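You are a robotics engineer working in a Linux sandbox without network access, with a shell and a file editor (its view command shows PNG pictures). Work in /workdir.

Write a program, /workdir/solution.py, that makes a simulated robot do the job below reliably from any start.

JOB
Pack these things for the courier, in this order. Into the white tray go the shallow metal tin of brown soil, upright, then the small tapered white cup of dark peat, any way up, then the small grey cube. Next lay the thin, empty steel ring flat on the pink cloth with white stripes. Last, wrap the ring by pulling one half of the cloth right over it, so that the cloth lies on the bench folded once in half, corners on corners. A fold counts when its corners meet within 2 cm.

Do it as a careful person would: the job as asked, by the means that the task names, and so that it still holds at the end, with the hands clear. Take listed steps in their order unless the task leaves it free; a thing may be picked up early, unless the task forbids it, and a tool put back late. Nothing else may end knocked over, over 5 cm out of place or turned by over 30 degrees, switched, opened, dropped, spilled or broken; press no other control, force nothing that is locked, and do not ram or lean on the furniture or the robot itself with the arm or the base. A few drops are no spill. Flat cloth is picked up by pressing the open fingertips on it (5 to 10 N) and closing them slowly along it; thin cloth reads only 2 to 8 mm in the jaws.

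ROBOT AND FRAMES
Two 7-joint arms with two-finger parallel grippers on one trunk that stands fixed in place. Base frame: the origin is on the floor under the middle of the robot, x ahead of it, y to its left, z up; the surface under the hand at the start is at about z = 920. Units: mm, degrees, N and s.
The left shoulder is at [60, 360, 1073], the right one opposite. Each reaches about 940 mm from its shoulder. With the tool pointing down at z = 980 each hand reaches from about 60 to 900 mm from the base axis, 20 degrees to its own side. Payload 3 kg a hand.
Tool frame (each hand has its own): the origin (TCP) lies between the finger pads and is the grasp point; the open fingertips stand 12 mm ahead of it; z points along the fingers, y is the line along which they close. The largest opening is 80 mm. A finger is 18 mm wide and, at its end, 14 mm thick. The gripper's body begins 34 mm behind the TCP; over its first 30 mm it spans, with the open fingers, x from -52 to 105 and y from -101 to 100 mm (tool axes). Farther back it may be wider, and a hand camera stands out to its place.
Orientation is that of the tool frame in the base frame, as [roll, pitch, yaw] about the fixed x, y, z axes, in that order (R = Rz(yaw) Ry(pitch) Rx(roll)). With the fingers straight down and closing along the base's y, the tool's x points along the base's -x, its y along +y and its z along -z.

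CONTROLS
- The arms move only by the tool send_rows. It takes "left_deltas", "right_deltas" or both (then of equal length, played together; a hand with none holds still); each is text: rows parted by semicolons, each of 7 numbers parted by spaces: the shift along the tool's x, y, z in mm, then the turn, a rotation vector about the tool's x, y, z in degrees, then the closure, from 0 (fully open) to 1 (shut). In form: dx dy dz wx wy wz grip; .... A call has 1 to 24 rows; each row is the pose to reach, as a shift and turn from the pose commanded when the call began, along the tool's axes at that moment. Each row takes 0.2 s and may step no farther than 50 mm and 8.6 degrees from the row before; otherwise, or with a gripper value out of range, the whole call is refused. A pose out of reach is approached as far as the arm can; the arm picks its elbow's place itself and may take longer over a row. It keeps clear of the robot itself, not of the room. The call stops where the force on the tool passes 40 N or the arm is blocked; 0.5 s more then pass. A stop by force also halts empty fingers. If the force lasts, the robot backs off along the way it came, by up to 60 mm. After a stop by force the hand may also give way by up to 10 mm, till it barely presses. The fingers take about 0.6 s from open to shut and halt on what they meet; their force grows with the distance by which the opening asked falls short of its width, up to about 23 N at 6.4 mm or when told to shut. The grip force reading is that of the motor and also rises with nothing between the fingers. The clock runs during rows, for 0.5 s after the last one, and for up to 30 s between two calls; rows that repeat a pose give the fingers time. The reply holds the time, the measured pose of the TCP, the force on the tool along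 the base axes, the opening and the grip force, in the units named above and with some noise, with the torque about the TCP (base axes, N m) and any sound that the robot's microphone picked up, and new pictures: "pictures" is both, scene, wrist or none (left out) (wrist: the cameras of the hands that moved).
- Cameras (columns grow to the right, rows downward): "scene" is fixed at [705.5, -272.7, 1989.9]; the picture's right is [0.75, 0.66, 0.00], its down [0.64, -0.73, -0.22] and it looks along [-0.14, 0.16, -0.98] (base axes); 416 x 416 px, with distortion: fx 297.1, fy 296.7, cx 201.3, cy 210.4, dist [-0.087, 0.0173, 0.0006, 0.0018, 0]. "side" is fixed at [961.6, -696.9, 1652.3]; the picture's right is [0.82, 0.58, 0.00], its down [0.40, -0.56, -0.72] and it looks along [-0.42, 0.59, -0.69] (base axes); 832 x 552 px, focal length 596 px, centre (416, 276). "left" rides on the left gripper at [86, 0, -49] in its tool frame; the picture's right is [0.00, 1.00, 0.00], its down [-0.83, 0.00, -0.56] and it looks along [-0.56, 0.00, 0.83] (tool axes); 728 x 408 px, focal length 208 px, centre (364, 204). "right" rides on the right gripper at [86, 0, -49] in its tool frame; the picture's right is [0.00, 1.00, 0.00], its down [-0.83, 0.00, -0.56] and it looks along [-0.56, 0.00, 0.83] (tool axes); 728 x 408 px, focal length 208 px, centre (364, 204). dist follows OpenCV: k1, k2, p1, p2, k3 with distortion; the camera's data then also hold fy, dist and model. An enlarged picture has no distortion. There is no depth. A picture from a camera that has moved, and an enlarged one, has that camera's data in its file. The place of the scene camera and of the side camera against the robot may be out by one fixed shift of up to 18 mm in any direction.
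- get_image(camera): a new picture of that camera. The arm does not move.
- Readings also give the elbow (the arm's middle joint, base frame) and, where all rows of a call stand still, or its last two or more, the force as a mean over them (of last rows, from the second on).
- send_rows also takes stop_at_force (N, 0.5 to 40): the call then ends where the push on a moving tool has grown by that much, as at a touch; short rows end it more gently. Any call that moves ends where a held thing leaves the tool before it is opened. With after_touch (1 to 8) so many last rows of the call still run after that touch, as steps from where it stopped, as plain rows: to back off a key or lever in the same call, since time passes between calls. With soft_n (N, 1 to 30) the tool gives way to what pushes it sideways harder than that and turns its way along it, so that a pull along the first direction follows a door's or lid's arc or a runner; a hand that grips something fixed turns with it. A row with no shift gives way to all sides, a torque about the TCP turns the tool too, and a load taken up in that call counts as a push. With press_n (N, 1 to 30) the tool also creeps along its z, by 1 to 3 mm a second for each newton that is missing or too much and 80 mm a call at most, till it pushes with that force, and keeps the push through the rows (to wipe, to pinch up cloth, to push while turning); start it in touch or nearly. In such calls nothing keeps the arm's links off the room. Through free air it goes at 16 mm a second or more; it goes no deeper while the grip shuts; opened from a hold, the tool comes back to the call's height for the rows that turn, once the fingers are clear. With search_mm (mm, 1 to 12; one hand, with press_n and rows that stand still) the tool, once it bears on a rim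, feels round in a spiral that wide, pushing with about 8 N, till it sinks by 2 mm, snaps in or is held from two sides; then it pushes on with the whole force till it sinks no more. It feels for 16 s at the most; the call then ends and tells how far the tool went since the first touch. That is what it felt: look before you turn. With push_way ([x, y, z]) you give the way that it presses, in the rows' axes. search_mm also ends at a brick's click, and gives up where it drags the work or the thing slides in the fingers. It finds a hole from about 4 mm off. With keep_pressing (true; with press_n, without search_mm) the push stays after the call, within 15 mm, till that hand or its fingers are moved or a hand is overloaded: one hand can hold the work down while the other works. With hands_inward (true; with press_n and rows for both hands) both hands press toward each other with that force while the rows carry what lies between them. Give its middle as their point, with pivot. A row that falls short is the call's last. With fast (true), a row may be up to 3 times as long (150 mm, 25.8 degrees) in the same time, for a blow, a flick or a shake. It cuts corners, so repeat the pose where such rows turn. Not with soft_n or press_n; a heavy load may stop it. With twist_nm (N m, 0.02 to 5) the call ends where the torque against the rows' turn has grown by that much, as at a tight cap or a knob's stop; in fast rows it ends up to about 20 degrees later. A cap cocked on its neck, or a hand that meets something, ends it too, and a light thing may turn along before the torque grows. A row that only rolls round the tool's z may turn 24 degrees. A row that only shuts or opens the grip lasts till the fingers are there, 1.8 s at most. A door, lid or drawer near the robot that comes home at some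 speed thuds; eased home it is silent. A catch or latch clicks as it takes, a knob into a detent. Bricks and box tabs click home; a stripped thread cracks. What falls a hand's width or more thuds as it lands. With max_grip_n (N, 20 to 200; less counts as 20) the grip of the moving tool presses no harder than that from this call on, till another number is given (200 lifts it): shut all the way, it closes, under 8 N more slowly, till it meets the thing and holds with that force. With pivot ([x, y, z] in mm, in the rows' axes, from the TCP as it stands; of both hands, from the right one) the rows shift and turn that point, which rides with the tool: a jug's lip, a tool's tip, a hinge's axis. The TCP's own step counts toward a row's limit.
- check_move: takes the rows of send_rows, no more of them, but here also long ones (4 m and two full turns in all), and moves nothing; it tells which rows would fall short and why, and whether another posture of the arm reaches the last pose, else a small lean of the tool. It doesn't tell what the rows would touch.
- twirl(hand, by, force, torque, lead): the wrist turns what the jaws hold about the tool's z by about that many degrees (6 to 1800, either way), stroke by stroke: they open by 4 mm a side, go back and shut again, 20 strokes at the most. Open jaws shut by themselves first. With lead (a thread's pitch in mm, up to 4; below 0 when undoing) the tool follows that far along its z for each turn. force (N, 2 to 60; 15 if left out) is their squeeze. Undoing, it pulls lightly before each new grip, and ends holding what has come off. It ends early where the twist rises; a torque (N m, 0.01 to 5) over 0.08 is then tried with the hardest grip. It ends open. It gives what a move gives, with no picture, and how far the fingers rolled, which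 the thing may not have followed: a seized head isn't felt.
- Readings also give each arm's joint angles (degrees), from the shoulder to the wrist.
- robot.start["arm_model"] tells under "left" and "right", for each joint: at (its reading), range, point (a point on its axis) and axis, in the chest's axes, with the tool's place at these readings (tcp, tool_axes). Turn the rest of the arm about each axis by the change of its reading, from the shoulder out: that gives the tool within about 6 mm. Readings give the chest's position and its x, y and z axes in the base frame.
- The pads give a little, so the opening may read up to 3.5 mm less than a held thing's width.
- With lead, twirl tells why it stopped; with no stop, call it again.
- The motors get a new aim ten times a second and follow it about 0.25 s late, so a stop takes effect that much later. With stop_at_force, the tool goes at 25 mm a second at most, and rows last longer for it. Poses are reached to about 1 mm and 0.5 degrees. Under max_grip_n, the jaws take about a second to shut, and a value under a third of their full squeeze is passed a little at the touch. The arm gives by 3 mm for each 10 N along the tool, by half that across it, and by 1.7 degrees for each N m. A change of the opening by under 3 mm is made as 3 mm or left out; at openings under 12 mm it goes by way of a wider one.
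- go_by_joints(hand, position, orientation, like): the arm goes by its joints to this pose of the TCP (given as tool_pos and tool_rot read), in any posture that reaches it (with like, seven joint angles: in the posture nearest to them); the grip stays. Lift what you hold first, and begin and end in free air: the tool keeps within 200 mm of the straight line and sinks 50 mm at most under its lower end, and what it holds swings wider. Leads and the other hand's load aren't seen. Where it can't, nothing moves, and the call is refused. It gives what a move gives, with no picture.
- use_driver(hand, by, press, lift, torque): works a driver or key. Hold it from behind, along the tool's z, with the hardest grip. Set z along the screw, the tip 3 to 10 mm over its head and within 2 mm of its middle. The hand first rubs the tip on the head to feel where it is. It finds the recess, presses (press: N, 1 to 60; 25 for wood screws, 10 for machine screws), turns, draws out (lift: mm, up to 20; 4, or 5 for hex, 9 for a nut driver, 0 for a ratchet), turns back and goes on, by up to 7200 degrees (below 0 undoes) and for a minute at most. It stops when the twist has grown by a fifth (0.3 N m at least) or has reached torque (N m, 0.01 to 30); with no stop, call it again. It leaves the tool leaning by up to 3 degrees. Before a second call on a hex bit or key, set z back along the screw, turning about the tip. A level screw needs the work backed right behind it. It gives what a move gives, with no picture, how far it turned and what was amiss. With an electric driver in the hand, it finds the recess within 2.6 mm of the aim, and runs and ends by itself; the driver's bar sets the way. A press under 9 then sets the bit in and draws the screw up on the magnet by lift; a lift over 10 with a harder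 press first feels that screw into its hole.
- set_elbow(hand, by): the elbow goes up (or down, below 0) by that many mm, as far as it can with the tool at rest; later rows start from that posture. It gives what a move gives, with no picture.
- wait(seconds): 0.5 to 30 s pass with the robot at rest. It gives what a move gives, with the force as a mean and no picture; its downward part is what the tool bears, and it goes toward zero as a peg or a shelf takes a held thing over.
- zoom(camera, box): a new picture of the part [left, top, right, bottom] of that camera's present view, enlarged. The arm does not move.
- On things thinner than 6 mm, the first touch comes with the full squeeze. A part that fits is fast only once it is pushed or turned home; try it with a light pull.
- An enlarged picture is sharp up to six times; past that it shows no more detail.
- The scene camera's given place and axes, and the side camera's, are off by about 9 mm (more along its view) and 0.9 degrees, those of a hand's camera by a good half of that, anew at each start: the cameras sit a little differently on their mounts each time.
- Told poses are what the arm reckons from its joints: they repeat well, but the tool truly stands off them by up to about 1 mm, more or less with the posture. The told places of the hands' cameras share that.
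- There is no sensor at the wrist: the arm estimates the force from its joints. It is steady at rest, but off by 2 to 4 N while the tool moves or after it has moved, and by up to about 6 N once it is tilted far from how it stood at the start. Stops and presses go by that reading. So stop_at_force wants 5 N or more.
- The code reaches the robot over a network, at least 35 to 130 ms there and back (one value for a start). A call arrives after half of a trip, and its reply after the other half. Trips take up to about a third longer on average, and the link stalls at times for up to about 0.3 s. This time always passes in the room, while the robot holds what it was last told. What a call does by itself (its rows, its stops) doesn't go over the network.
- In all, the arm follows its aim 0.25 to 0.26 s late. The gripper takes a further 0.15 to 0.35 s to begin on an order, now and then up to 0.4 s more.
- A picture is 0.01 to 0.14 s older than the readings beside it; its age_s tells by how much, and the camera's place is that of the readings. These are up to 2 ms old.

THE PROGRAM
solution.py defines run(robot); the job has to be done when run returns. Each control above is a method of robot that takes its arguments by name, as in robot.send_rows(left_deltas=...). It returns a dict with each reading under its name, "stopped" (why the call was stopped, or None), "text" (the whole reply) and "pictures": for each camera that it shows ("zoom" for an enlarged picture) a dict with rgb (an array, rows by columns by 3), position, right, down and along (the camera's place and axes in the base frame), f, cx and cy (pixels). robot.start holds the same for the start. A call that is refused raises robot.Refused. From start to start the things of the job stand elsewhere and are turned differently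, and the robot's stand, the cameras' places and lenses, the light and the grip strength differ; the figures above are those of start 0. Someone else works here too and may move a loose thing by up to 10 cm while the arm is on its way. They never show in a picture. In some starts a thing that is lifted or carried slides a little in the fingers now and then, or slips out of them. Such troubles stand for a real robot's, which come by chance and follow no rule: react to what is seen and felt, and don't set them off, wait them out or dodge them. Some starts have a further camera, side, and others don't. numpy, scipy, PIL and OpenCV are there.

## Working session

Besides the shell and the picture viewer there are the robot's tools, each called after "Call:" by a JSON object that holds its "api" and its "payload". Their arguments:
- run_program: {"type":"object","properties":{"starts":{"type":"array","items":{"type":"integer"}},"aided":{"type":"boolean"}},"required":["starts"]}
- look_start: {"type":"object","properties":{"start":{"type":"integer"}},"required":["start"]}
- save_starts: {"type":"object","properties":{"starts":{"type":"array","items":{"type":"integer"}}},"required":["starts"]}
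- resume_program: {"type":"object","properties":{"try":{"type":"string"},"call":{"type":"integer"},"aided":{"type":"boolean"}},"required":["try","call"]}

Start 0 reads:
clock: 0.0
left_tool_pos: [601.4, 195.9, 1245.6]
left_tool_rot: [180.0, 0.0, -180.0]
left_force: [0.0, 0.0, 0.0]
left_torque: [0.0, 0.0, 0.0]
left_grip_width: 79.9
left_grasp_force: 0.1
left_joint angles: [12.2, 1.5, 4.8, 91.0, -0.2, 87.5, 16.9]
left_elbow: [147.1, 334.0, 1386.9]
right_tool_pos: [502.7, -196.1, 1225.9]
right_tool_rot: [-180.0, 0.0, -180.0]
right_force: [0.0, 0.0, 0.0]
right_torque: [0.0, 0.0, 0.0]
right_grip_width: 79.9
right_grasp_force: 0.1
right_joint angles: [8.5, -16.2, 10.1, 113.1, 2.8, 82.8, 17.9]
right_elbow: [47.9, -346.9, 1399.1]
chest position: [-0.0, -0.1, 1072.8]
chest axes: [[1.0, 0.0, 0.0], [0.0, 1.0, 0.0], [0.0, 0.0, 1.0]]
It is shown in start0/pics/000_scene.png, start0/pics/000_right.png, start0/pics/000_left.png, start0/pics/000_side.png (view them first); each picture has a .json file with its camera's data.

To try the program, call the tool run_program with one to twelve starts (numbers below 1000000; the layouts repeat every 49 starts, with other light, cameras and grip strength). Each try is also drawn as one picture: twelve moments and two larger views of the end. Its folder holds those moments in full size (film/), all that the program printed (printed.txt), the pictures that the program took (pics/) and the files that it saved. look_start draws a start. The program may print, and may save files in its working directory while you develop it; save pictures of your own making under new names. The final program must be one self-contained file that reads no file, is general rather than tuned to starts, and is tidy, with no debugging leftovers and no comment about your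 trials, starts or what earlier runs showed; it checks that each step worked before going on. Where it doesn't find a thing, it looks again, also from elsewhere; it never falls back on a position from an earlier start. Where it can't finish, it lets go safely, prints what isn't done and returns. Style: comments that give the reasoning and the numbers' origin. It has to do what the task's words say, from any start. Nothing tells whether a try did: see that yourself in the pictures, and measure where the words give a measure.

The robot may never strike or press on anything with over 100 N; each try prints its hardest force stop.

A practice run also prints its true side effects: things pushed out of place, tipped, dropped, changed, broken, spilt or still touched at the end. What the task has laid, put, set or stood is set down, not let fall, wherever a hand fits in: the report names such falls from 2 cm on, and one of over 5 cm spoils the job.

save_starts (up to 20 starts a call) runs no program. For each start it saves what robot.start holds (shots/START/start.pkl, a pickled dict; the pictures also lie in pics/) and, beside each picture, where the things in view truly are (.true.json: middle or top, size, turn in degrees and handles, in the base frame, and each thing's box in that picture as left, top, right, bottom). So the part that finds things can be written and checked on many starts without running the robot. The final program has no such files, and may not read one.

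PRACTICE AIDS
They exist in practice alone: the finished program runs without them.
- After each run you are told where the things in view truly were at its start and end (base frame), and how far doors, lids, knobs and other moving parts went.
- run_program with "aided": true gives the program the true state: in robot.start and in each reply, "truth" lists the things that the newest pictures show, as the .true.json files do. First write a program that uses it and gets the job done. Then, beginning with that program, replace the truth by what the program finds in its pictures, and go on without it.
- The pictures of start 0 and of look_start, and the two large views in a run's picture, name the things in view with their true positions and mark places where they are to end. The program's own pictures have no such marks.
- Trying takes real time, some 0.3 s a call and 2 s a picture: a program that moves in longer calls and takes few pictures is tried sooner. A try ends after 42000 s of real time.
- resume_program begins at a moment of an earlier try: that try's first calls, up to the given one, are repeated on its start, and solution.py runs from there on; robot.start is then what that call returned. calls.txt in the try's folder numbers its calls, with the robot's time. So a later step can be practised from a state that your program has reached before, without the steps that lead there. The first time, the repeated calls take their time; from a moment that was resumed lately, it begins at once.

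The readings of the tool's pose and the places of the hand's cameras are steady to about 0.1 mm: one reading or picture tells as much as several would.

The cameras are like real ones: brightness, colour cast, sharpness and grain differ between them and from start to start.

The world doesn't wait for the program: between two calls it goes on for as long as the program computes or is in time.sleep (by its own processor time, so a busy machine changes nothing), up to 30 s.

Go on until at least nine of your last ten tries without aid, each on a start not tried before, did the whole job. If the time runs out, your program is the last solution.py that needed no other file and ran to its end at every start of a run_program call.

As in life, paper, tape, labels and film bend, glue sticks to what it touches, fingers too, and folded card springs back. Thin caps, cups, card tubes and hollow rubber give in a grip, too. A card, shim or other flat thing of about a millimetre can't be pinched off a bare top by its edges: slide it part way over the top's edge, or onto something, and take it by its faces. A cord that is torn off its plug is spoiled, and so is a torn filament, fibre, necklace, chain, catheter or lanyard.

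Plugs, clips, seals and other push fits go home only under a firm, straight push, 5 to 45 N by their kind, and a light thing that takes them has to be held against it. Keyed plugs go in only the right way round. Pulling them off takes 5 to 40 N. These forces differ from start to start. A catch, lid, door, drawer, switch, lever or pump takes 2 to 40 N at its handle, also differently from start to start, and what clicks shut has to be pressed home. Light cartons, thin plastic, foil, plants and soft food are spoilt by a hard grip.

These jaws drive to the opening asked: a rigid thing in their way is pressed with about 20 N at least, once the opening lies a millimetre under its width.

```bash
cd /workdir; ls -laR . | head -50; cat start0/pics/*.json; nproc; free -g; python3 -V
```

```text
.:
total 16
drwxr-xr-x  4 agent agent 4096 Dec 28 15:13 .
drwxr-xr-x 22 root  root  4096 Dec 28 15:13 ..
drwxr-xr-x  2 agent agent 4096 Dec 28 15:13 pics
drwxr-xr-x  3 agent agent 4096 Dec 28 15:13 start0

./pics:
total 8
drwxr-xr-x 2 agent agent 4096 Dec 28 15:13 .
drwxr-xr-x 4 agent agent 4096 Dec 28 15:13 ..

./start0:
total 12
drwxr-xr-x 3 agent agent 4096 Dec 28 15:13 .
drwxr-xr-x 4 agent agent 4096 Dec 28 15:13 ..
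drwxr-xr-x 2 agent agent 4096 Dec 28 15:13 pics

./start0/pics:
total 1768
drwxr-xr-x 2 agent agent   4096 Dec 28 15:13 .
drwxr-xr-x 3 agent agent   4096 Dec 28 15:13 ..
-rw-r--r-- 1 agent agent    193 Jan  1  1970 000_left.json
-rw-r--r-- 1 agent agent 450823 Jan  1  1970 000_left.png
-rw-r--r-- 1 agent agent    191 Jan  1  1970 000_right.json
-rw-r--r-- 1 agent agent 408900 Jan  1  1970 000_right.png
-rw-r--r-- 1 agent agent    272 Jan  1  1970 000_scene.json
-rw-r--r-- 1 agent agent 262270 Jan  1  1970 000_scene.png
-rw-r--r-- 1 agent agent    196 Jan  1  1970 000_side.json
-rw-r--r-- 1 agent agent 652369 Jan  1  1970 000_side.png
{"position": [516.5, 195.2, 1294.2], "right": [0.0001, 1.0, 0.0008], "down": [0.8269, -0.0005, 0.5624], "along": [0.5624, 0.0006, -0.8269], "f": 208.4, "cx": 364.0, "cy": 204.0, "age_s": 0.048}{"position": [416.8, -196.0, 1274.8], "right": [-0.0004, 1.0, 0.0], "down": [0.8267, 0.0003, 0.5626], "along": [0.5626, 0.0003, -0.8267], "f": 208.4, "cx": 364.0, "cy": 204.0, "age_s": 0.025}{"position": [705.5, -272.7, 1989.9], "right": [0.7524, 0.6587, 0.0], "down": [0.6429, -0.7344, -0.2176], "along": [-0.1433, 0.1637, -0.976], "f": 297.1, "cx": 201.3, "cy": 210.4, "fy": 296.7, "dist": [-0.087, 0.0173, 0.0006, 0.0018, 0], "model": "radial", "age_s": 0.028}{"position": [961.6, -696.9, 1652.3], "right": [0.8158, 0.5783, 0.0], "down": [0.3991, -0.5631, -0.7236], "along": [-0.4185, 0.5904, -0.6902], "f": 596.4, "cx": 416.0, "cy": 276.0, "age_s": 0.044}2
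               total        used        free      shared  buff/cache   available
Mem:               3           0           3           0           0           3
Swap:              0           0           0
Python 3.13.15
```

View /workdir/start0/pics/000_scene.png

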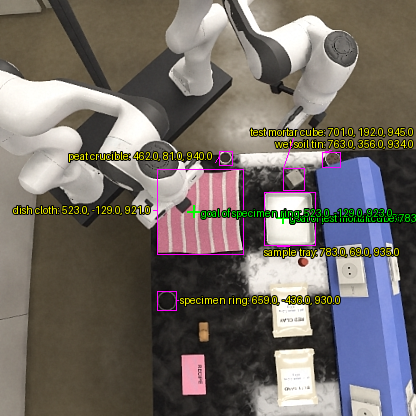

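View /workdir/start0/pics/000_right.png

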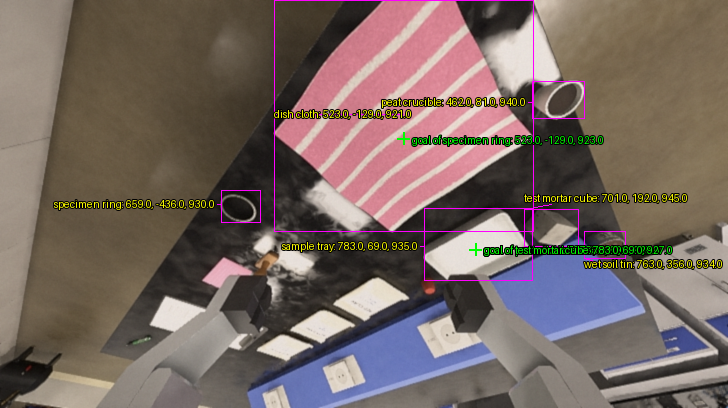

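View /workdir/start0/pics/000_left.png

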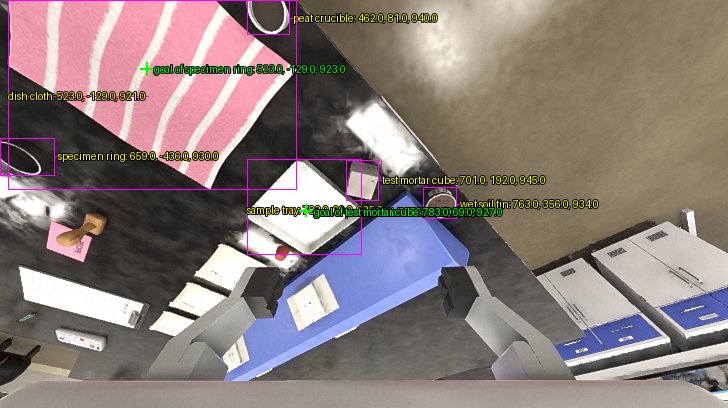

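View /workdir/start0/pics/000_side.png

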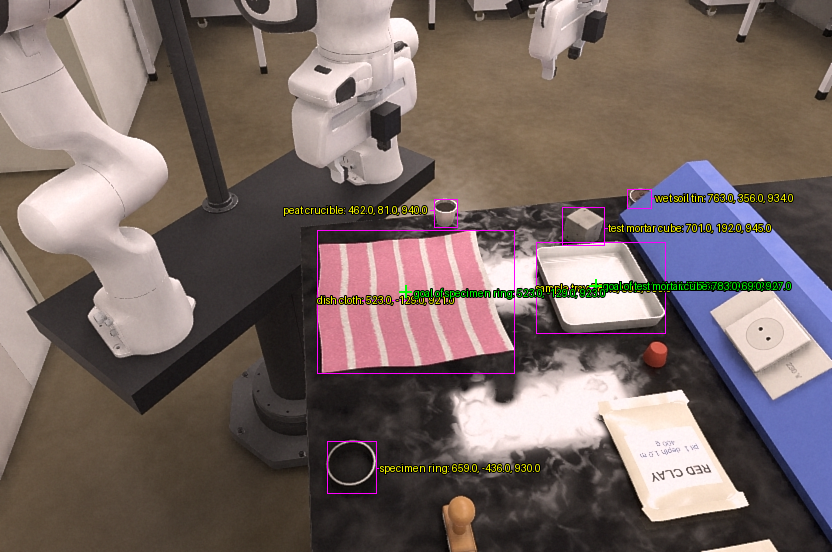

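Call:
{"api": "save_starts", "payload": {"starts": [0,1,2,3,4,5,6,7,8,9,10,11,12,13,14,15,16,17,18,19]}}

```text
shots/0: start.pkl, pics/000_scene.true.json, pics/000_right.true.json, pics/000_left.true.json, pics/000_side.true.json
shots/1: start.pkl, pics/000_scene.true.json, pics/000_right.true.json, pics/000_left.true.json, pics/000_side.true.json
shots/2: start.pkl, pics/000_scene.true.json, pics/000_right.true.json, pics/000_left.true.json, pics/000_side.true.json
shots/3: start.pkl, pics/000_scene.true.json, pics/000_right.true.json, pics/000_left.true.json, pics/000_side.true.json
shots/4: start.pkl, pics/000_scene.true.json, pics/000_right.true.json, pics/000_left.true.json, pics/000_side.true.json
shots/5: start.pkl, pics/000_scene.true.json, pics/000_right.true.json, pics/000_left.true.json, pics/000_side.true.json
shots/6: start.pkl, pics/000_scene.true.json, pics/000_right.true.json, pics/000_left.true.json, pics/000_side.true.json
shots/7: start.pkl, pics/000_scene.true.json, pics/000_right.true.json, pics/000_left.true.json, pics/000_side.true.json
shots/8: start.pkl, pics/000_scene.true.json, pics/000_right.true.json, pics/000_left.true.json, pics/000_side.true.json
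shots/9: start.pkl, pics/000_scene.true.json, pics/000_right.true.json, pics/000_left.true.json, pics/000_side.true.json
shots/10: start.pkl, pics/000_scene.true.json, pics/000_right.true.json, pics/000_left.true.json, pics/000_side.true.json
shots/11: start.pkl, pics/000_scene.true.json, pics/000_right.true.json, pics/000_left.true.json, pics/000_side.true.json
shots/12: start.pkl, pics/000_scene.true.json, pics/000_right.true.json, pics/000_left.true.json, pics/000_side.true.json
shots/13: start.pkl, pics/000_scene.true.json, pics/000_right.true.json, pics/000_left.true.json, pics/000_side.true.json
shots/14: start.pkl, pics/000_scene.true.json, pics/000_right.true.json, pics/000_left.true.json, pics/000_side.true.json
shots/15: start.pkl, pics/000_scene.true.json, pics/000_right.true.json, pics/000_left.true.json, pics/000_side.true.json
shots/16: start.pkl, pics/000_scene.true.json, pics/000_right.true.json, pics/000_left.true.json, pics/000_side.true.json
shots/17: start.pkl, pics/000_scene.true.json, pics/000_right.true.json, pics/000_left.true.json, pics/000_side.true.json
shots/18: start.pkl, pics/000_scene.true.json, pics/000_right.true.json, pics/000_left.true.json, pics/000_side.true.json
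shots/19: start.pkl, pics/000_scene.true.json, pics/000_right.true.json, pics/000_left.true.json, pics/000_side.true.json
```

```bash
cd /workdir; ls; ls -R shots | head -40
```

```text
pics
shots
start0
shots:
0
1
10
11
12
13
14
15
16
17
18
19
2
3
4
5
6
7
8
9

shots/0:
pics
start.pkl

shots/0/pics:
000_left.json
000_left.png
000_left.true.json
000_right.json
000_right.png
000_right.true.json
000_scene.json
000_scene.png
000_scene.true.json
000_side.json
000_side.png
000_side.true.json
```

Call:
{"api": "save_starts", "payload": {"starts": [20,21,22,23,24,25,26,27,28,29,30,31,32,33,34,35,36,37,38,39]}}

```text
shots/20: start.pkl, pics/000_scene.true.json, pics/000_right.true.json, pics/000_left.true.json, pics/000_side.true.json
shots/21: start.pkl, pics/000_scene.true.json, pics/000_right.true.json, pics/000_left.true.json, pics/000_side.true.json
shots/22: start.pkl, pics/000_scene.true.json, pics/000_right.true.json, pics/000_left.true.json, pics/000_side.true.json
shots/23: start.pkl, pics/000_scene.true.json, pics/000_right.true.json, pics/000_left.true.json, pics/000_side.true.json
shots/24: start.pkl, pics/000_scene.true.json, pics/000_right.true.json, pics/000_left.true.json, pics/000_side.true.json
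shots/25: start.pkl, pics/000_scene.true.json, pics/000_right.true.json, pics/000_left.true.json, pics/000_side.true.json
shots/26: start.pkl, pics/000_scene.true.json, pics/000_right.true.json, pics/000_left.true.json, pics/000_side.true.json
shots/27: start.pkl, pics/000_scene.true.json, pics/000_right.true.json, pics/000_left.true.json, pics/000_side.true.json
shots/28: start.pkl, pics/000_scene.true.json, pics/000_right.true.json, pics/000_left.true.json, pics/000_side.true.json
shots/29: start.pkl, pics/000_scene.true.json, pics/000_right.true.json, pics/000_left.true.json, pics/000_side.true.json
shots/30: start.pkl, pics/000_scene.true.json, pics/000_right.true.json, pics/000_left.true.json, pics/000_side.true.json
shots/31: start.pkl, pics/000_scene.true.json, pics/000_right.true.json, pics/000_left.true.json, pics/000_side.true.json
shots/32: start.pkl, pics/000_scene.true.json, pics/000_right.true.json, pics/000_left.true.json, pics/000_side.true.json
shots/33: start.pkl, pics/000_scene.true.json, pics/000_right.true.json, pics/000_left.true.json, pics/000_side.true.json
shots/34: start.pkl, pics/000_scene.true.json, pics/000_right.true.json, pics/000_left.true.json, pics/000_side.true.json
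shots/35: start.pkl, pics/000_scene.true.json, pics/000_right.true.json, pics/000_left.true.json, pics/000_side.true.json
shots/36: start.pkl, pics/000_scene.true.json, pics/000_right.true.json, pics/000_left.true.json, pics/000_side.true.json
shots/37: start.pkl, pics/000_scene.true.json, pics/000_right.true.json, pics/000_left.true.json, pics/000_side.true.json
shots/38: start.pkl, pics/000_scene.true.json, pics/000_right.true.json, pics/000_left.true.json, pics/000_side.true.json
shots/39: start.pkl, pics/000_scene.true.json, pics/000_right.true.json, pics/000_left.true.json, pics/000_side.true.json
```

```bash
cd /workdir; cat shots/0/pics/000_scene.true.json; echo; cat shots/1/pics/000_side.true.json; python3 -c "
import pickle
d=pickle.load(open('shots/0/start.pkl','rb'))
for k,v in d.items():
    if k=='pictures':
        for c,p in v.items(): print(c,{a:(b.shape if a=='rgb' else b) for a,b in p.items()})
    else: print(k,repr(v))
"; pip list 2>/dev/null; which gcc g++ cc
```

```text
{"time_s": 0.0, "things": [{"name": "wet soil tin", "centre": [763.0, 356.0, 934.0], "size": [60.0, 60.0, 28.0], "yaw": -86.0, "tilt": 0, "foot_top_z": [920.0, 948.0], "box": [322, 152, 340, 167]}, {"name": "sample tray", "centre": [783.0, 69.0, 935.0], "size": [190.0, 170.0, 30.0], "yaw": 133.0, "tilt": 0, "foot_top_z": [920.0, 950.0], "box": [264, 192, 315, 245]}, {"name": "peat crucible", "centre": [462.0, 81.0, 940.0], "size": [46.0, 44.0, 40.0], "yaw": 16.0, "tilt": 0, "foot_top_z": [920.0, 960.0], "box": [219, 151, 232, 165]}, {"name": "test mortar cube", "centre": [701.0, 192.0, 945.0], "size": [50.0, 50.0, 50.0], "yaw": 165.0, "tilt": 0, "foot_top_z": [920.0, 970.0], "box": [283, 168, 304, 190]}, {"name": "specimen ring", "centre": [659.0, -436.0, 930.0], "size": [64.0, 64.0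, 20.0], "yaw": -85.0, "tilt": 0, "foot_top_z": [920.0, 940.0], "box": [157, 291, 176, 310]}, {"name": "dish cloth", "centre": [523.0, -129.0, 921.0], "corners": [[519.0, -340.0, 921.0], [734.0, -127.0, 921.0], [525.0, 93.0, 921.0], [310.0, -119.0, 921.0]], "top_z": 923.0, "own_corners": [[525.0, 93.0, 921.0], [310.0, -119.0, 921.0], [519.0, -340.0, 921.0], [734.0, -127.0, 921.0]], "lies_open": 1.0, "box": [157, 169, 243, 254]}, {"name": "island right side", "top": [636.0, -141.0, 920.0], "size": [400.0, 440.0], "yaw": -135.0}]}
{"time_s": 0.0, "things": [{"name": "wet soil tin", "centre": [386.0, 203.0, 934.0], "size": [60.0, 60.0, 28.0], "yaw": 9.0, "tilt": 0, "foot_top_z": [920.0, 948.0], "box": [602, 263, 656, 313]}, {"name": "sample tray", "centre": [569.0, 159.0, 935.0], "size": [190.0, 170.0, 30.0], "yaw": 4.0, "tilt": 0, "foot_top_z": [920.0, 950.0], "box": [427, 285, 628, 464]}, {"name": "peat crucible", "centre": [416.0, 130.0, 940.0], "size": [46.0, 44.0, 40.0], "yaw": 168.0, "tilt": 0, "foot_top_z": [920.0, 960.0], "box": [548, 252, 586, 296]}, {"name": "test mortar cube", "centre": [422.0, 290.0, 945.0], "size": [50.0, 50.0, 50.0], "yaw": -90.0, "tilt": 0, "foot_top_z": [920.0, 970.0], "box": [657, 294, 722, 365]}, {"name": "specimen ring", "centre": [817.0, 20.0, 930.0], "size": [64.0, 64.0, 20.0], "yaw": -51.0, "tilt": 0, "foot_top_z": [920.0, 940.0], "box": [259, 445, 325, 512]}, {"name": "dish cloth", "centre": [511.0, -121.0, 921.0], "corners": [[657.0, -274.0, 921.0], [659.0, 29.0, 921.0], [355.0, 37.0, 921.0], [353.0, -265.0, 921.0]], "top_z": 923.0, "own_corners": [[355.0, 37.0, 921.0], [353.0, -265.0, 921.0], [657.0, -274.0, 921.0], [659.0, 29.0, 921.0]], "lies_open": 1.0, "box": [197, 161, 521, 382]}, {"name": "island right side", "top": [600.0, -50.0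, 920.0], "size": [400.0, 440.0], "yaw": -90.0}, {"name": "rubber stamp", "centre": [930.0, -120.0, 959.0], "size": [62.0, 32.0, 78.0], "yaw": 0.0, "tilt": 0, "foot_top_z": [920.0, 998.0], "handles": [[930.0, -120.0, 981.0]], "box": [74, 450, 144, 528]}, {"name": "rubber bung", "centre": [725.0, 240.0, 934.0], "size": [34.0, 34.0, 28.0], "yaw": -90.0, "tilt": 0, "foot_top_z": [920.0, 948.0], "box": [511, 496, 546, 538]}]}stopped None
text 'clock: 0.0\nleft_tool_pos: [601.4, 195.9, 1245.6]\nleft_tool_rot: [180.0, 0.0, -180.0]\nleft_force: [0.0, 0.0, 0.0]\nleft_torque: [0.0, 0.0, 0.0]\nleft_grip_width: 79.9\nleft_grasp_force: 0.1\nleft_joint angles: [12.2, 1.5, 4.8, 91.0, -0.2, 87.5, 16.9]\nleft_elbow: [147.1, 334.0, 1386.9]\nright_tool_pos: [502.7, -196.1, 1225.9]\nright_tool_rot: [-180.0, 0.0, -180.0]\nright_force: [0.0, 0.0, 0.0]\nright_torque: [0.0, 0.0, 0.0]\nright_grip_width: 79.9\nright_grasp_force: 0.1\nright_joint angles: [8.5, -16.2, 10.1, 113.1, 2.8, 82.8, 17.9]\nright_elbow: [47.9, -346.9, 1399.1]\nchest position: [-0.0, -0.1, 1072.8]\nchest axes: [[1.0, 0.0, 0.0], [0.0, 1.0, 0.0], [0.0, 0.0, 1.0]]'
clock 0.0
left_tool_pos [601.4, 195.9, 1245.6]
left_tool_rot [180.0, 0.0, -180.0]
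left_force [0.0, 0.0, 0.0]
left_torque [0.0, 0.0, 0.0]
left_grip_width 79.9
left_grasp_force 0.1
left_joint angles [12.2, 1.5, 4.8, 91.0, -0.2, 87.5, 16.9]
left_elbow [147.1, 334.0, 1386.9]
right_tool_pos [502.7, -196.1, 1225.9]
right_tool_rot [-180.0, 0.0, -180.0]
right_force [0.0, 0.0, 0.0]
right_torque [0.0, 0.0, 0.0]
right_grip_width 79.9
right_grasp_force 0.1
right_joint angles [8.5, -16.2, 10.1, 113.1, 2.8, 82.8, 17.9]
right_elbow [47.9, -346.9, 1399.1]
chest position [-0.0, -0.1, 1072.8]
chest axes [[1.0, 0.0, 0.0], [0.0, 1.0, 0.0], [0.0, 0.0, 1.0]]
scene {'position': array([ 705.5, -272.7, 1989.9]), 'right': array([0.7524, 0.6587, 0.    ]), 'down': array([ 0.6429, -0.7344, -0.2176]), 'along': array([-0.1433,  0.1637, -0.976 ]), 'f': 297.1, 'cx': 201.3, 'cy': 210.4, 'fy': 296.7, 'dist': array([-0.087 ,  0.0173,  0.0006,  0.0018,  0.    ]), 'model': 'radial', 'age_s': 0.028, 'rgb': (416, 416, 3)}
right {'position': array([ 416.8, -196. , 1274.8]), 'right': array([-4.e-04,  1.e+00,  0.e+00]), 'down': array([8.267e-01, 3.000e-04, 5.626e-01]), 'along': array([ 5.626e-01,  3.000e-04, -8.267e-01]), 'f': 208.4, 'cx': 364.0, 'cy': 204.0, 'age_s': 0.025, 'rgb': (408, 728, 3)}
left {'position': array([ 516.5,  195.2, 1294.2]), 'right': array([1.e-04, 1.e+00, 8.e-04]), 'down': array([ 8.269e-01, -5.000e-04,  5.624e-01]), 'along': array([ 5.624e-01,  6.000e-04, -8.269e-01]), 'f': 208.4, 'cx': 364.0, 'cy': 204.0, 'age_s': 0.048, 'rgb': (408, 728, 3)}
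side {'position': array([ 961.6, -696.9, 1652.3]), 'right': array([0.8158, 0.5783, 0.    ]), 'down': array([ 0.3991, -0.5631, -0.7236]), 'along': array([-0.4185,  0.5904, -0.6902]), 'f': 596.4, 'cx': 416.0, 'cy': 276.0, 'age_s': 0.044, 'rgb': (552, 832, 3)}
arm_model {'left': {'at': [12.23, 1.48, 4.75, 91.0, -0.17, 87.52, 16.94], 'range': [[-164.0, 164.0], [-99.0, 99.0], [-164.0, 164.0], [6.0, 174.0], [-164.0, 164.0], [-33.0, 179.0], [-209.0, 119.0]], 'point': [[60.0, 360.0, 0.0], [60.0, 360.0, 0.0], [68.0, 358.3, 315.9], [146.9, 334.2, 313.8], [517.2, 221.2, 379.6], [517.2, 221.2, 379.6], [601.4, 195.6, 272.6]], 'axis': [[0.0, 0.0, -1.0], [0.2118, 0.9773, 0.0], [-0.0253, 0.0055, -0.9997], [0.292, 0.9564, -0.0021], [-0.9555, 0.2918, 0.0432], [0.2921, 0.9564, 0.0008], [-0.0002, -0.0008, 1.0]], 'slides': [False, False, False, False, False, False, False], 'tcp': [601.5, 195.7, 172.6], 'tool_axes': [[-1.0, 0.0008, -0.0002], [0.0008, 1.0, 0.0008], [0.0002, 0.0008, -1.0]]}, 'right': {'at': [8.53, -16.21, 10.11, 113.14, 2.84, 82.81, 17.92], 'range': [[-164.0, 164.0], [-99.0, 99.0], [-164.0, 164.0], [6.0, 174.0], [-164.0, 164.0], [-33.0, 179.0], [-209.0, 119.0]], 'point': [[60.0, -360.0, 0.0], [60.0, -360.0, 0.0], [-27.2, -373.1, 303.4], [47.8, -347.2, 326.1], [418.9, -223.1, 360.0], [418.9, -223.1, 360.0], [502.7, -196.1, 253.0]], 'axis': [[0.0, 0.0, 1.0], [-0.1483, 0.9889, 0.0], [-0.276, -0.0414, 0.9603], [-0.3127, 0.9486, -0.049], [0.9442, 0.3048, -0.1247], [-0.3072, 0.9517, 0.0001], [0.0005, 0.0003, -1.0]], 'slides': [False, False, False, False, False, False, False], 'tcp': [502.7, -196.0, 153.0], 'tool_axes': [[-1.0, 0.0005, -0.0005], [0.0005, 1.0, 0.0003], [0.0005, 0.0003, -1.0]]}}which: no gcc in (/usr/local/sbin:/usr/local/bin:/usr/sbin:/usr/bin:/sbin:/bin)
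which: no g++ in (/usr/local/sbin:/usr/local/bin:/usr/sbin:/usr/bin:/sbin:/bin)
which: no cc in (/usr/local/sbin:/usr/local/bin:/usr/sbin:/usr/bin:/sbin:/bin)
```

```bash
cd /workdir; python3 -c "
import numpy, scipy, cv2, PIL
print(numpy.__version__, scipy.__version__, cv2.__version__, PIL.__version__)
import pkgutil
print([m.name for m in pkgutil.iter_modules() if 'site-packages' in str(m.module_finder)])
"
mkdir -p dev view
cat > dev/common.py <<'E'
import pickle, json, glob, numpy as np, cv2, os
def load(s):
    d=pickle.load(open(f'/workdir/shots/{s}/start.pkl','rb'))
    T={}
    for f in glob.glob(f'/workdir/shots/{s}/pics/*.true.json'):
        for t in json.load(open(f))['things']:
            T[t['name']]=t
    return d,T
def starts():
    return sorted(int(x) for x in os.listdir('/workdir/shots'))
def sheet(ims,cols,path):
    h=max(i.shape[0] for i in ims); w=max(i.shape[1] for i in ims)
    rows=(len(ims)+cols-1)//cols
    S=np.zeros((rows*h,cols*w,3),np.uint8)
    for k,i in enumerate(ims):
        if i.ndim==2: i=np.dstack([i]*3)
        S[k//cols*h:k//cols*h+i.shape[0],k%cols*w:k%cols*w+i.shape[1]]=i
    cv2.imwrite(path,S[...,::-1])
E
cd dev; python3 -c "
from common import *
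for s in starts():
    d,T=load(s)
    print(s,list(d['pictures']),d['left_tool_pos'],d['right_tool_pos'],d['left_tool_rot'],d['pictures']['scene']['position'],d['pictures']['scene']['rgb'].shape,d['pictures']['scene']['f'],d['pictures']['left']['rgb'].shape,d['pictures']['left']['f'])
    for n,t in T.items():
        print('    ',n,t.get('centre',t.get('top')),t.get('size'),t.get('yaw'),t.get('corners',''))
" > ../view/list.txt; head -120 ../view/list.txt; grep -v '^    ' ../view/list.txt
```

```text
2.3.5 1.16.1 4.12.0 12.3.0
['OpenGL', 'PIL', 'absl', 'etils', 'fsspec', 'glfw', 'importlib_resources', 'mujoco', 'numpy', 'scipy', 'typing_extensions', 'zipp']
0 ['scene', 'right', 'left', 'side'] [601.4, 195.9, 1245.6] [502.7, -196.1, 1225.9] [180.0, 0.0, -180.0] [ 705.5 -272.7 1989.9] (416, 416, 3) 297.1 (408, 728, 3) 208.4
     wet soil tin [763.0, 356.0, 934.0] [60.0, 60.0, 28.0] -86.0 
     sample tray [783.0, 69.0, 935.0] [190.0, 170.0, 30.0] 133.0 
     peat crucible [462.0, 81.0, 940.0] [46.0, 44.0, 40.0] 16.0 
     test mortar cube [701.0, 192.0, 945.0] [50.0, 50.0, 50.0] 165.0 
     specimen ring [659.0, -436.0, 930.0] [64.0, 64.0, 20.0] -85.0 
     dish cloth [523.0, -129.0, 921.0] None None [[519.0, -340.0, 921.0], [734.0, -127.0, 921.0], [525.0, 93.0, 921.0], [310.0, -119.0, 921.0]]
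     island right side [636.0, -141.0, 920.0] [400.0, 440.0] -135.0 
1 ['scene', 'right', 'left', 'side'] [466.2, 235.2, 1252.2] [625.3, -187.5, 1186.8] [180.0, 0.0, 179.9] [ 668.7 -106.  1930.2] (416, 416, 3) 355.3 (408, 728, 3) 208.4
     wet soil tin [386.0, 203.0, 934.0] [60.0, 60.0, 28.0] 9.0 
     sample tray [569.0, 159.0, 935.0] [190.0, 170.0, 30.0] 4.0 
     peat crucible [416.0, 130.0, 940.0] [46.0, 44.0, 40.0] 168.0 
     test mortar cube [422.0, 290.0, 945.0] [50.0, 50.0, 50.0] -90.0 
     specimen ring [817.0, 20.0, 930.0] [64.0, 64.0, 20.0] -51.0 
     dish cloth [511.0, -121.0, 921.0] None None [[657.0, -274.0, 921.0], [659.0, 29.0, 921.0], [355.0, 37.0, 921.0], [353.0, -265.0, 921.0]]
     island right side [600.0, -50.0, 920.0] [400.0, 440.0] -90.0 
     rubber stamp [930.0, -120.0, 959.0] [62.0, 32.0, 78.0] 0.0 
     rubber bung [725.0, 240.0, 934.0] [34.0, 34.0, 28.0] -90.0 
2 ['scene', 'right', 'left', 'side'] [526.0, 307.1, 1197.3] [611.4, -79.7, 1146.6] [179.9, 0.0, -179.9] [ 574.8  -68.1 1971.1] (416, 416, 3) 355.0 (408, 728, 3) 208.4
     wet soil tin [383.0, 345.0, 934.0] [60.0, 60.0, 28.0] -64.0 
     sample tray [600.0, 225.0, 935.0] [190.0, 170.0, 30.0] 91.0 
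     peat crucible [445.0, 141.0, 940.0] [46.0, 44.0, 40.0] -140.0 
     test mortar cube [394.0, 232.0, 945.0] [50.0, 50.0, 50.0] 12.0 
     specimen ring [849.0, -76.0, 930.0] [64.0, 64.0, 20.0] -35.0 
     dish cloth [561.0, -71.0, 921.0] None None [[707.0, -224.0, 921.0], [709.0, 79.0, 921.0], [405.0, 87.0, 921.0], [403.0, -215.0, 921.0]]
     island right side [650.0, 0.0, 920.0] [400.0, 440.0] -90.0 
     rubber bung [777.0, 290.0, 934.0] [34.0, 34.0, 28.0] -90.0 
     rubber stamp [980.0, -70.0, 959.0] [62.0, 32.0, 78.0] 0.0 
3 ['scene', 'right', 'left', 'side'] [588.1, 274.1, 1188.7] [618.5, -216.3, 1252.4] [-179.9, 0.0, 179.9] [ 685.2   76.3 1965. ] (416, 416, 3) 354.7 (408, 728, 3) 208.4
     wet soil tin [355.0, 73.0, 934.0] [60.0, 60.0, 28.0] 78.0 
     sample tray [579.0, 181.0, 935.0] [190.0, 170.0, 30.0] -177.0 
     peat crucible [333.0, 209.0, 940.0] [46.0, 44.0, 40.0] 0.0 
     test mortar cube [488.0, 39.0, 945.0] [50.0, 50.0, 50.0] -164.0 
     specimen ring [711.0, -220.0, 930.0] [64.0, 64.0, 20.0] -103.0 
     dish cloth [511.0, -171.0, 921.0] None None [[657.0, -324.0, 921.0], [659.0, -21.0, 921.0], [355.0, -13.0, 921.0], [353.0, -315.0, 921.0]]
     island right side [600.0, -100.0, 920.0] [400.0, 440.0] -90.0 
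     rubber bung [740.0, 190.0, 934.0] [34.0, 34.0, 28.0] -90.0 
     red clay sample bag [870.0, 130.0, 929.0] None None [[959.0, 66.0, 935.0], [959.0, 194.0, 935.0], [782.0, 194.0, 936.0], [782.0, 66.0, 936.0]]
     rubber stamp [930.0, -170.0, 959.0] [62.0, 32.0, 78.0] 0.0 
4 ['scene', 'right', 'left', 'side'] [542.6, 125.7, 1177.4] [509.9, -216.5, 1205.7] [-180.0, 0.0, -180.0] [ 635.4 -184.3 2005.8] (416, 416, 3) 288.4 (408, 728, 3) 208.4
     wet soil tin [771.0, 296.0, 934.0] [60.0, 60.0, 28.0] -168.0 
     sample tray [779.0, 22.0, 935.0] [190.0, 170.0, 30.0] -137.0 
     peat crucible [655.0, -62.0, 940.0] [46.0, 44.0, 40.0] 126.0 
     test mortar cube [653.0, 192.0, 945.0] [50.0, 50.0, 50.0] -163.0 
     specimen ring [618.0, -486.0, 930.0] [64.0, 64.0, 20.0] 2.0 
     dish cloth [523.0, -199.0, 921.0] None None [[519.0, -410.0, 921.0], [734.0, -198.0, 921.0], [525.0, 23.0, 921.0], [310.0, -190.0, 921.0]]
     island right side [636.0, -212.0, 920.0] [400.0, 440.0] -135.0 
5 ['scene', 'right', 'left', 'side'] [512.5, 345.1, 1222.0] [598.8, -189.6, 1255.9] [180.0, -0.1, 179.9] [ 714.5   80.3 1974.3] (416, 416, 3) 377.9 (408, 728, 3) 208.4
     wet soil tin [435.0, 191.0, 934.0] [60.0, 60.0, 28.0] 81.0 
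     sample tray [605.0, 225.0, 935.0] [190.0, 170.0, 30.0] -177.0 
     peat crucible [359.0, 47.0, 940.0] [46.0, 44.0, 40.0] 7.0 
     test mortar cube [424.0, 267.0, 945.0] [50.0, 50.0, 50.0] -11.0 
     specimen ring [767.0, 125.0, 930.0] [64.0, 64.0, 20.0] -51.0 
     dish cloth [561.0, -121.0, 921.0] None None [[707.0, -274.0, 921.0], [709.0, 29.0, 921.0], [405.0, 37.0, 921.0], [403.0, -265.0, 921.0]]
     island right side [650.0, -50.0, 920.0] [400.0, 440.0] -90.0 
     rubber bung [783.0, 240.0, 934.0] [34.0, 34.0, 28.0] -90.0 
6 ['scene', 'right', 'left', 'side'] [515.4, 355.7, 1227.4] [621.8, -142.8, 1193.9] [-180.0, 0.0, 180.0] [ 781.2  132.2 1929.3] (416, 416, 3) 365.8 (408, 728, 3) 208.4
     wet soil tin [341.0, 278.0, 934.0] [60.0, 60.0, 28.0] 123.0 
     sample tray [575.0, 180.0, 935.0] [190.0, 170.0, 30.0] -90.0 
     peat crucible [321.0, 138.0, 940.0] [46.0, 44.0, 40.0] 116.0 
     test mortar cube [431.0, 116.0, 945.0] [50.0, 50.0, 50.0] -66.0 
     specimen ring [814.0, -5.0, 930.0] [64.0, 64.0, 20.0] 180.0 
     dish cloth [511.0, -121.0, 921.0] None None [[657.0, -273.0, 921.0], [659.0, 29.0, 921.0], [355.0, 38.0, 921.0], [353.0, -265.0, 921.0]]
     island right side [600.0, -50.0, 920.0] [400.0, 440.0] -90.0 
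     rubber bung [735.0, 240.0, 934.0] [34.0, 34.0, 28.0] -90.0 
     rubber stamp [930.0, -120.0, 959.0] [62.0, 32.0, 78.0] 0.0 
7 ['scene', 'right', 'left', 'side'] [483.5, 321.0, 1152.6] [656.0, -144.5, 1167.1] [180.0, 0.1, -180.0] [ 348.5 -240.5 1986.1] (416, 416, 3) 317.0 (408, 728, 3) 208.4
     wet soil tin [370.0, 146.0, 934.0] [60.0, 60.0, 28.0] 5.0 
     sample tray [565.0, 207.0, 935.0] [190.0, 170.0, 30.0] -84.0 
     peat crucible [322.0, 54.0, 940.0] [46.0, 44.0, 40.0] 109.0 
     test mortar cube [415.0, 290.0, 945.0] [50.0, 50.0, 50.0] -90.0 
     specimen ring [821.0, -251.0, 930.0] [64.0, 64.0, 20.0] -172.0 
     dish cloth [511.0, -121.0, 921.0] None None [[657.0, -274.0, 921.0], [659.0, 29.0, 921.0], [355.0, 37.0, 921.0], [353.0, -265.0, 921.0]]
     island right side [600.0, -50.0, 920.0] [400.0, 440.0] -90.0 
     rubber bung [718.0, 240.0, 934.0] [34.0, 34.0, 28.0] -90.0 
     rubber stamp [930.0, -120.0, 959.0] [62.0, 32.0, 78.0] 0.0 
8 ['scene', 'right', 'left', 'side'] [477.8, 370.4, 1230.5] [625.5, -42.0, 1154.4] [180.0, 0.0, 180.0] [ 241.6  123.8 1931.2] (416, 416, 3) 372.3 (408, 728, 3) 208.4
     wet soil tin [427.0, 231.0, 934.0] [60.0, 60.0, 28.0] 33.0 
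     sample tray [604.0, 269.0, 935.0] [190.0, 170.0, 30.0] 176.0 
     peat crucible [442.0, 126.0, 940.0] [46.0, 44.0, 40.0] -147.0 
     test mortar cube [399.0, 320.0, 945.0] [50.0, 50.0, 50.0] -71.0 
     specimen ring [762.0, 41.0, 930.0] [64.0, 64.0, 20.0] -120.0 
     dish cloth [561.0, -71.0, 921.0] None None [[707.0, -223.0, 921.0], [709.0, 79.0, 921.0], [405.0, 88.0, 921.0], [403.0, -215.0, 921.0]]
     island right side [650.0, 0.0, 920.0] [400.0, 440.0] -90.0 
     rubber bung [740.0, 264.0, 934.0] [34.0, 34.0, 28.0] -90.0 
     rubber stamp [980.0, -70.0, 959.0] [62.0, 32.0, 78.0] 0.0 
9 ['scene', 'right', 'left', 'side'] [624.4, 290.8, 1221.7] [540.3, -112.5, 1166.9] [180.0, 0.0, -180.0] [ 623.5 -176.  1949.2] (416, 416, 3) 362.7 (408, 728, 3) 208.4
     wet soil tin [386.0, 245.0, 934.0] [60.0, 60.0, 28.0] 62.0 
     sample tray [632.0, 190.0, 935.0] [190.0, 170.0, 30.0] 171.0 
     peat crucible [381.0, 94.0, 940.0] [46.0, 44.0, 40.0] -166.0 
     test mortar cube [486.0, 290.0, 945.0] [50.0, 50.0, 50.0] -90.0 
     specimen ring [873.0, -73.0, 930.0] [64.0, 64.0, 20.0] 34.0 
     dish cloth [561.0, -121.0, 921.0] None None [[707.0, -274.0, 921.0], [709.0, 29.0, 921.0], [405.0, 37.0, 921.0], [403.0, -265.0, 921.0]]
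     island right side [650.0, -50.0, 920.0] [400.0, 440.0] -90.0 
     rubber bung [789.0, 240.0, 934.0] [34.0, 34.0, 28.0] -90.0 
     red clay sample bag [920.0, 180.0, 929.0] None None [[1009.0, 116.0, 935.0], [1009.0, 244.0, 935.0], [832.0, 244.0, 936.0], [832.0, 116.0, 936.0]]
10 ['scene', 'right', 'left', 'side'] [520.8, 221.2, 1201.5] [625.3, -147.7, 1214.3] [179.9, 0.0, -180.0] [ 923.3 -156.2 2269. ] (416, 416, 3) 442.5 (408, 728, 3) 208.4
     wet soil tin [507.0, 245.0, 934.0] [60.0, 60.0, 28.0] 175.0 
     sample tray [666.0, 157.0, 935.0] [190.0, 170.0, 30.0] 108.0 
     peat crucible [431.0, 244.0, 940.0] [46.0, 44.0, 40.0] -74.0 
     test mortar cube [434.0, 129.0, 945.0] [50.0, 50.0, 50.0] -14.0 
     specimen ring [849.0, -229.0, 930.0] [64.0, 64.0, 20.0] 162.0 
     dish cloth [611.0, -121.0, 921.0] None None [[757.0, -274.0, 921.0], [759.0, 29.0, 921.0], [455.0, 37.0, 921.0], [453.0, -265.0, 921.0]]
     island right side [700.0, -50.0, 920.0] [400.0, 440.0] -90.0 
     rubber bung [841.0, 240.0, 934.0] [34.0, 34.0, 28.0] -90.0 
11 ['scene', 'right', 'left', 'side'] [580.2, 219.4, 1249.1] [552.2, -197.9, 1237.3] [180.0, 0.0, 179.9] [ 840.6 -236.6 1964.7] (416, 416, 3) 317.3 (408, 728, 3) 208.4
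     wet soil tin [756.0, 366.0, 934.0] [60.0, 60.0, 28.0] 118.0 
     sample tray [817.0, 63.0, 935.0] [190.0, 170.0, 30.0] 135.0 
     peat crucible [583.0, 92.0, 940.0] [46.0, 44.0, 40.0] -159.0 
     test mortar cube [713.0, 268.0, 945.0] [50.0, 50.0, 50.0] 0.0 
     specimen ring [836.0, -190.0, 930.0] [64.0, 64.0, 20.0] -169.0 
     dish cloth [523.0, -129.0, 921.0] None None [[519.0, -340.0, 921.0], [734.0, -127.0, 921.0], [525.0, 93.0, 921.0], [310.0, -119.0, 921.0]]
     island right side [636.0, -141.0, 920.0] [400.0, 440.0] -135.0 
12 ['scene', 'right', 'left', 'side'] [494.5, 218.2, 1165.1] [489.6, -183.3, 1240.7] [180.0, 0.0, 180.0] [ 641.  -180.3 1962.9] (416, 416, 3) 313.0 (408, 728, 3) 208.4
     wet soil tin [581.0, 191.0, 934.0] [60.0, 60.0, 28.0] 154.0 
     sample tray [760.0, 75.0, 935.0] [190.0, 170.0, 30.0] 135.0 
     peat crucible [496.0, 105.0, 940.0] [46.0, 44.0, 40.0] 100.0 
     test mortar cube [663.0, 325.0, 945.0] [50.0, 50.0, 50.0] -38.0 
     specimen ring [545.0, -333.0, 930.0] [64.0, 64.0, 20.0] -16.0 
     dish cloth [452.0, -129.0, 921.0] None None [[448.0, -340.0, 921.0], [664.0, -127.0, 921.0], [455.0, 93.0, 921.0], [239.0, -119.0, 921.0]]
0 ['scene', 'right', 'left', 'side'] [601.4, 195.9, 1245.6] [502.7, -196.1, 1225.9] [180.0, 0.0, -180.0] [ 705.5 -272.7 1989.9] (416, 416, 3) 297.1 (408, 728, 3) 208.4
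1 ['scene', 'right', 'left', 'side'] [466.2, 235.2, 1252.2] [625.3, -187.5, 1186.8] [180.0, 0.0, 179.9] [ 668.7 -106.  1930.2] (416, 416, 3) 355.3 (408, 728, 3) 208.4
2 ['scene', 'right', 'left', 'side'] [526.0, 307.1, 1197.3] [611.4, -79.7, 1146.6] [179.9, 0.0, -179.9] [ 574.8  -68.1 1971.1] (416, 416, 3) 355.0 (408, 728, 3) 208.4
3 ['scene', 'right', 'left', 'side'] [588.1, 274.1, 1188.7] [618.5, -216.3, 1252.4] [-179.9, 0.0, 179.9] [ 685.2   76.3 1965. ] (416, 416, 3) 354.7 (408, 728, 3) 208.4
4 ['scene', 'right', 'left', 'side'] [542.6, 125.7, 1177.4] [509.9, -216.5, 1205.7] [-180.0, 0.0, -180.0] [ 635.4 -184.3 2005.8] (416, 416, 3) 288.4 (408, 728, 3) 208.4
5 ['scene', 'right', 'left', 'side'] [512.5, 345.1, 1222.0] [598.8, -189.6, 1255.9] [180.0, -0.1, 179.9] [ 714.5   80.3 1974.3] (416, 416, 3) 377.9 (408, 728, 3) 208.4
6 ['scene', 'right', 'left', 'side'] [515.4, 355.7, 1227.4] [621.8, -142.8, 1193.9] [-180.0, 0.0, 180.0] [ 781.2  132.2 1929.3] (416, 416, 3) 365.8 (408, 728, 3) 208.4
7 ['scene', 'right', 'left', 'side'] [483.5, 321.0, 1152.6] [656.0, -144.5, 1167.1] [180.0, 0.1, -180.0] [ 348.5 -240.5 1986.1] (416, 416, 3) 317.0 (408, 728, 3) 208.4
8 ['scene', 'right', 'left', 'side'] [477.8, 370.4, 1230.5] [625.5, -42.0, 1154.4] [180.0, 0.0, 180.0] [ 241.6  123.8 1931.2] (416, 416, 3) 372.3 (408, 728, 3) 208.4
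9 ['scene', 'right', 'left', 'side'] [624.4, 290.8, 1221.7] [540.3, -112.5, 1166.9] [180.0, 0.0, -180.0] [ 623.5 -176.  1949.2] (416, 416, 3) 362.7 (408, 728, 3) 208.4
10 ['scene', 'right', 'left', 'side'] [520.8, 221.2, 1201.5] [625.3, -147.7, 1214.3] [179.9, 0.0, -180.0] [ 923.3 -156.2 2269. ] (416, 416, 3) 442.5 (408, 728, 3) 208.4
11 ['scene', 'right', 'left', 'side'] [580.2, 219.4, 1249.1] [552.2, -197.9, 1237.3] [180.0, 0.0, 179.9] [ 840.6 -236.6 1964.7] (416, 416, 3) 317.3 (408, 728, 3) 208.4
12 ['scene', 'right', 'left', 'side'] [494.5, 218.2, 1165.1] [489.6, -183.3, 1240.7] [180.0, 0.0, 180.0] [ 641.  -180.3 1962.9] (416, 416, 3) 313.0 (408, 728, 3) 208.4
13 ['scene', 'right', 'left', 'side'] [577.8, 352.1, 1162.2] [492.2, -158.7, 1169.4] [-180.0, -0.1, 180.0] [ 801.   -78.3 1926.9] (416, 416, 3) 350.9 (408, 728, 3) 208.4
14 ['scene', 'right', 'left', 'side'] [456.4, 327.8, 1196.1] [473.6, -103.8, 1234.9] [-180.0, 0.0, 180.0] [ 802.9  119.5 1932.5] (416, 416, 3) 395.2 (408, 728, 3) 208.4
15 ['scene', 'right', 'left', 'side'] [473.9, 303.0, 1208.3] [612.8, -238.5, 1235.7] [-180.0, 0.0, 180.0] [  90.2  168.2 1931.3] (416, 416, 3) 330.9 (408, 728, 3) 208.4
16 ['scene', 'right', 'left', 'side'] [615.3, 302.4, 1240.1] [509.8, -261.1, 1242.0] [180.0, 0.0, -180.0] [ 835.9  119.5 1947.9] (416, 416, 3) 380.7 (408, 728, 3) 208.4
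17 ['scene', 'right', 'left', 'side'] [519.4, 287.9, 1166.3] [494.5, -209.1, 1183.6] [180.0, 0.0, 180.0] [ 612.6 -120.2 1996.2] (416, 416, 3) 324.3 (408, 728, 3) 208.4
18 ['scene', 'right', 'left', 'side'] [605.2, 327.8, 1160.5] [554.6, -74.5, 1239.8] [-179.9, 0.0, -179.9] [ 470.5  -81.2 1991.8] (416, 416, 3) 343.2 (408, 728, 3) 208.4
19 ['scene', 'right', 'left', 'side'] [589.9, 334.5, 1185.0] [518.7, -226.6, 1159.1] [-180.0, 0.1, -180.0] [ 574.3  -89.4 2003. ] (416, 416, 3) 349.8 (408, 728, 3) 208.4
20 ['scene', 'right', 'left', 'side'] [472.1, 241.0, 1213.0] [645.4, -163.2, 1161.9] [180.0, 0.0, 180.0] [ 662.6 -109.1 1947.7] (416, 416, 3) 323.1 (408, 728, 3) 208.4
21 ['scene', 'right', 'left', 'side'] [519.3, 234.6, 1252.1] [639.8, -264.6, 1194.8] [180.0, 0.0, 180.0] [ 654.5 -229.4 2012.5] (416, 416, 3) 298.4 (408, 728, 3) 208.4
22 ['scene', 'right', 'left', 'side'] [474.2, 268.7, 1250.9] [611.0, -227.6, 1250.2] [180.0, 0.0, 179.9] [ 612.2 -160.5 1969. ] (416, 416, 3) 320.6 (408, 728, 3) 208.4
23 ['scene', 'right', 'left', 'side'] [514.2, 372.8, 1162.5] [616.4, -192.0, 1191.1] [180.0, 0.0, 179.9] [ 677.8   98.4 1972.2] (416, 416, 3) 344.0 (408, 728, 3) 208.4
24 ['scene', 'right', 'left', 'side'] [524.4, 247.8, 1167.4] [624.8, -198.1, 1186.8] [-180.0, -0.1, 180.0] [ 792.5 -175.5 1954.8] (416, 416, 3) 338.2 (408, 728, 3) 208.4
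25 ['scene', 'right', 'left', 'side'] [536.6, 232.8, 1221.3] [536.3, -157.3, 1196.5] [180.0, 0.0, -180.0] [ 173.8 -347.4 2267.9] (416, 416, 3) 465.9 (408, 728, 3) 208.4
26 ['scene', 'right', 'left', 'side'] [588.5, 366.9, 1199.8] [483.8, -202.0, 1159.9] [-180.0, 0.0, 179.9] [ 755.3  -38.4 1969.6] (416, 416, 3) 372.2 (408, 728, 3) 208.4
27 ['scene', 'right', 'left', 'side'] [625.7, 300.0, 1156.5] [494.8, -199.4, 1173.4] [-180.0, 0.1, 179.9] [ 614.8  310.2 2020.3] (416, 416, 3) 398.8 (408, 728, 3) 208.4
28 ['scene', 'right', 'left', 'side'] [537.2, 302.4, 1192.2] [572.0, -169.5, 1243.1] [-180.0, 0.0, 180.0] [ 768.4  201.5 2048.7] (416, 416, 3) 295.6 (408, 728, 3) 208.4
29 ['scene', 'right', 'left', 'side'] [565.2, 221.2, 1243.5] [605.3, -299.8, 1179.0] [-180.0, 0.0, 180.0] [ 635.1 -283.4 2022.4] (416, 416, 3) 309.6 (408, 728, 3) 208.4
30 ['scene', 'right', 'left', 'side'] [399.4, 347.7, 1197.0] [535.2, -82.6, 1220.0] [-179.9, -0.1, -180.0] [ 639.9   16.9 1973.8] (416, 416, 3) 371.9 (408, 728, 3) 208.4
31 ['scene', 'right', 'left', 'side'] [533.1, 332.9, 1253.5] [548.1, -243.6, 1230.7] [180.0, 0.0, 180.0] [ 860.9 -114.7 2295.1] (416, 416, 3) 436.4 (408, 728, 3) 208.4
32 ['scene', 'right', 'left', 'side'] [456.8, 307.2, 1172.7] [537.4, -112.6, 1204.4] [-180.0, 0.0, 180.0] [ 7.0680e+02 -1.9000e+00  1.9777e+03] (416, 416, 3) 387.4 (408, 728, 3) 208.4
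33 ['scene', 'right', 'left', 'side'] [576.6, 379.2, 1244.1] [590.5, -103.7, 1211.2] [180.0, 0.0, 179.9] [ 844.1   98.2 1940. ] (416, 416, 3) 402.3 (408, 728, 3) 208.4
34 ['scene', 'right', 'left', 'side'] [473.9, 315.3, 1224.6] [576.6, -178.0, 1218.2] [-180.0, 0.0, 180.0] [ 331.5   74.  2043.2] (416, 416, 3) 341.5 (408, 728, 3) 208.4
35 ['scene', 'right', 'left', 'side'] [592.8, 286.8, 1230.0] [541.7, -157.2, 1203.3] [-180.0, 0.0, -180.0] [ 787.9 -207.1 1909.6] (416, 416, 3) 324.9 (408, 728, 3) 208.4
36 ['scene', 'right', 'left', 'side'] [496.3, 414.4, 1172.0] [537.8, -114.1, 1231.9] [180.0, -0.1, 180.0] [ 763.6  142.1 1955.9] (416, 416, 3) 358.8 (408, 728, 3) 208.4
37 ['scene', 'right', 'left', 'side'] [547.7, 369.9, 1154.8] [598.7, -160.8, 1182.1] [180.0, 0.0, -180.0] [ 801.3 -180.8 1917.4] (416, 416, 3) 338.5 (408, 728, 3) 208.4
38 ['scene', 'right', 'left', 'side'] [486.2, 243.8, 1233.3] [525.5, -165.0, 1253.0] [-180.0, 0.0, -180.0] [ 672.6 -146.5 1938.6] (416, 416, 3) 326.1 (408, 728, 3) 208.4
39 ['scene', 'right', 'left', 'side'] [505.9, 213.7, 1151.1] [558.9, -223.5, 1222.9] [180.0, 0.0, 180.0] [ 720.9  -35.9 1980.3] (416, 416, 3) 399.4 (408, 728, 3) 208.4
```

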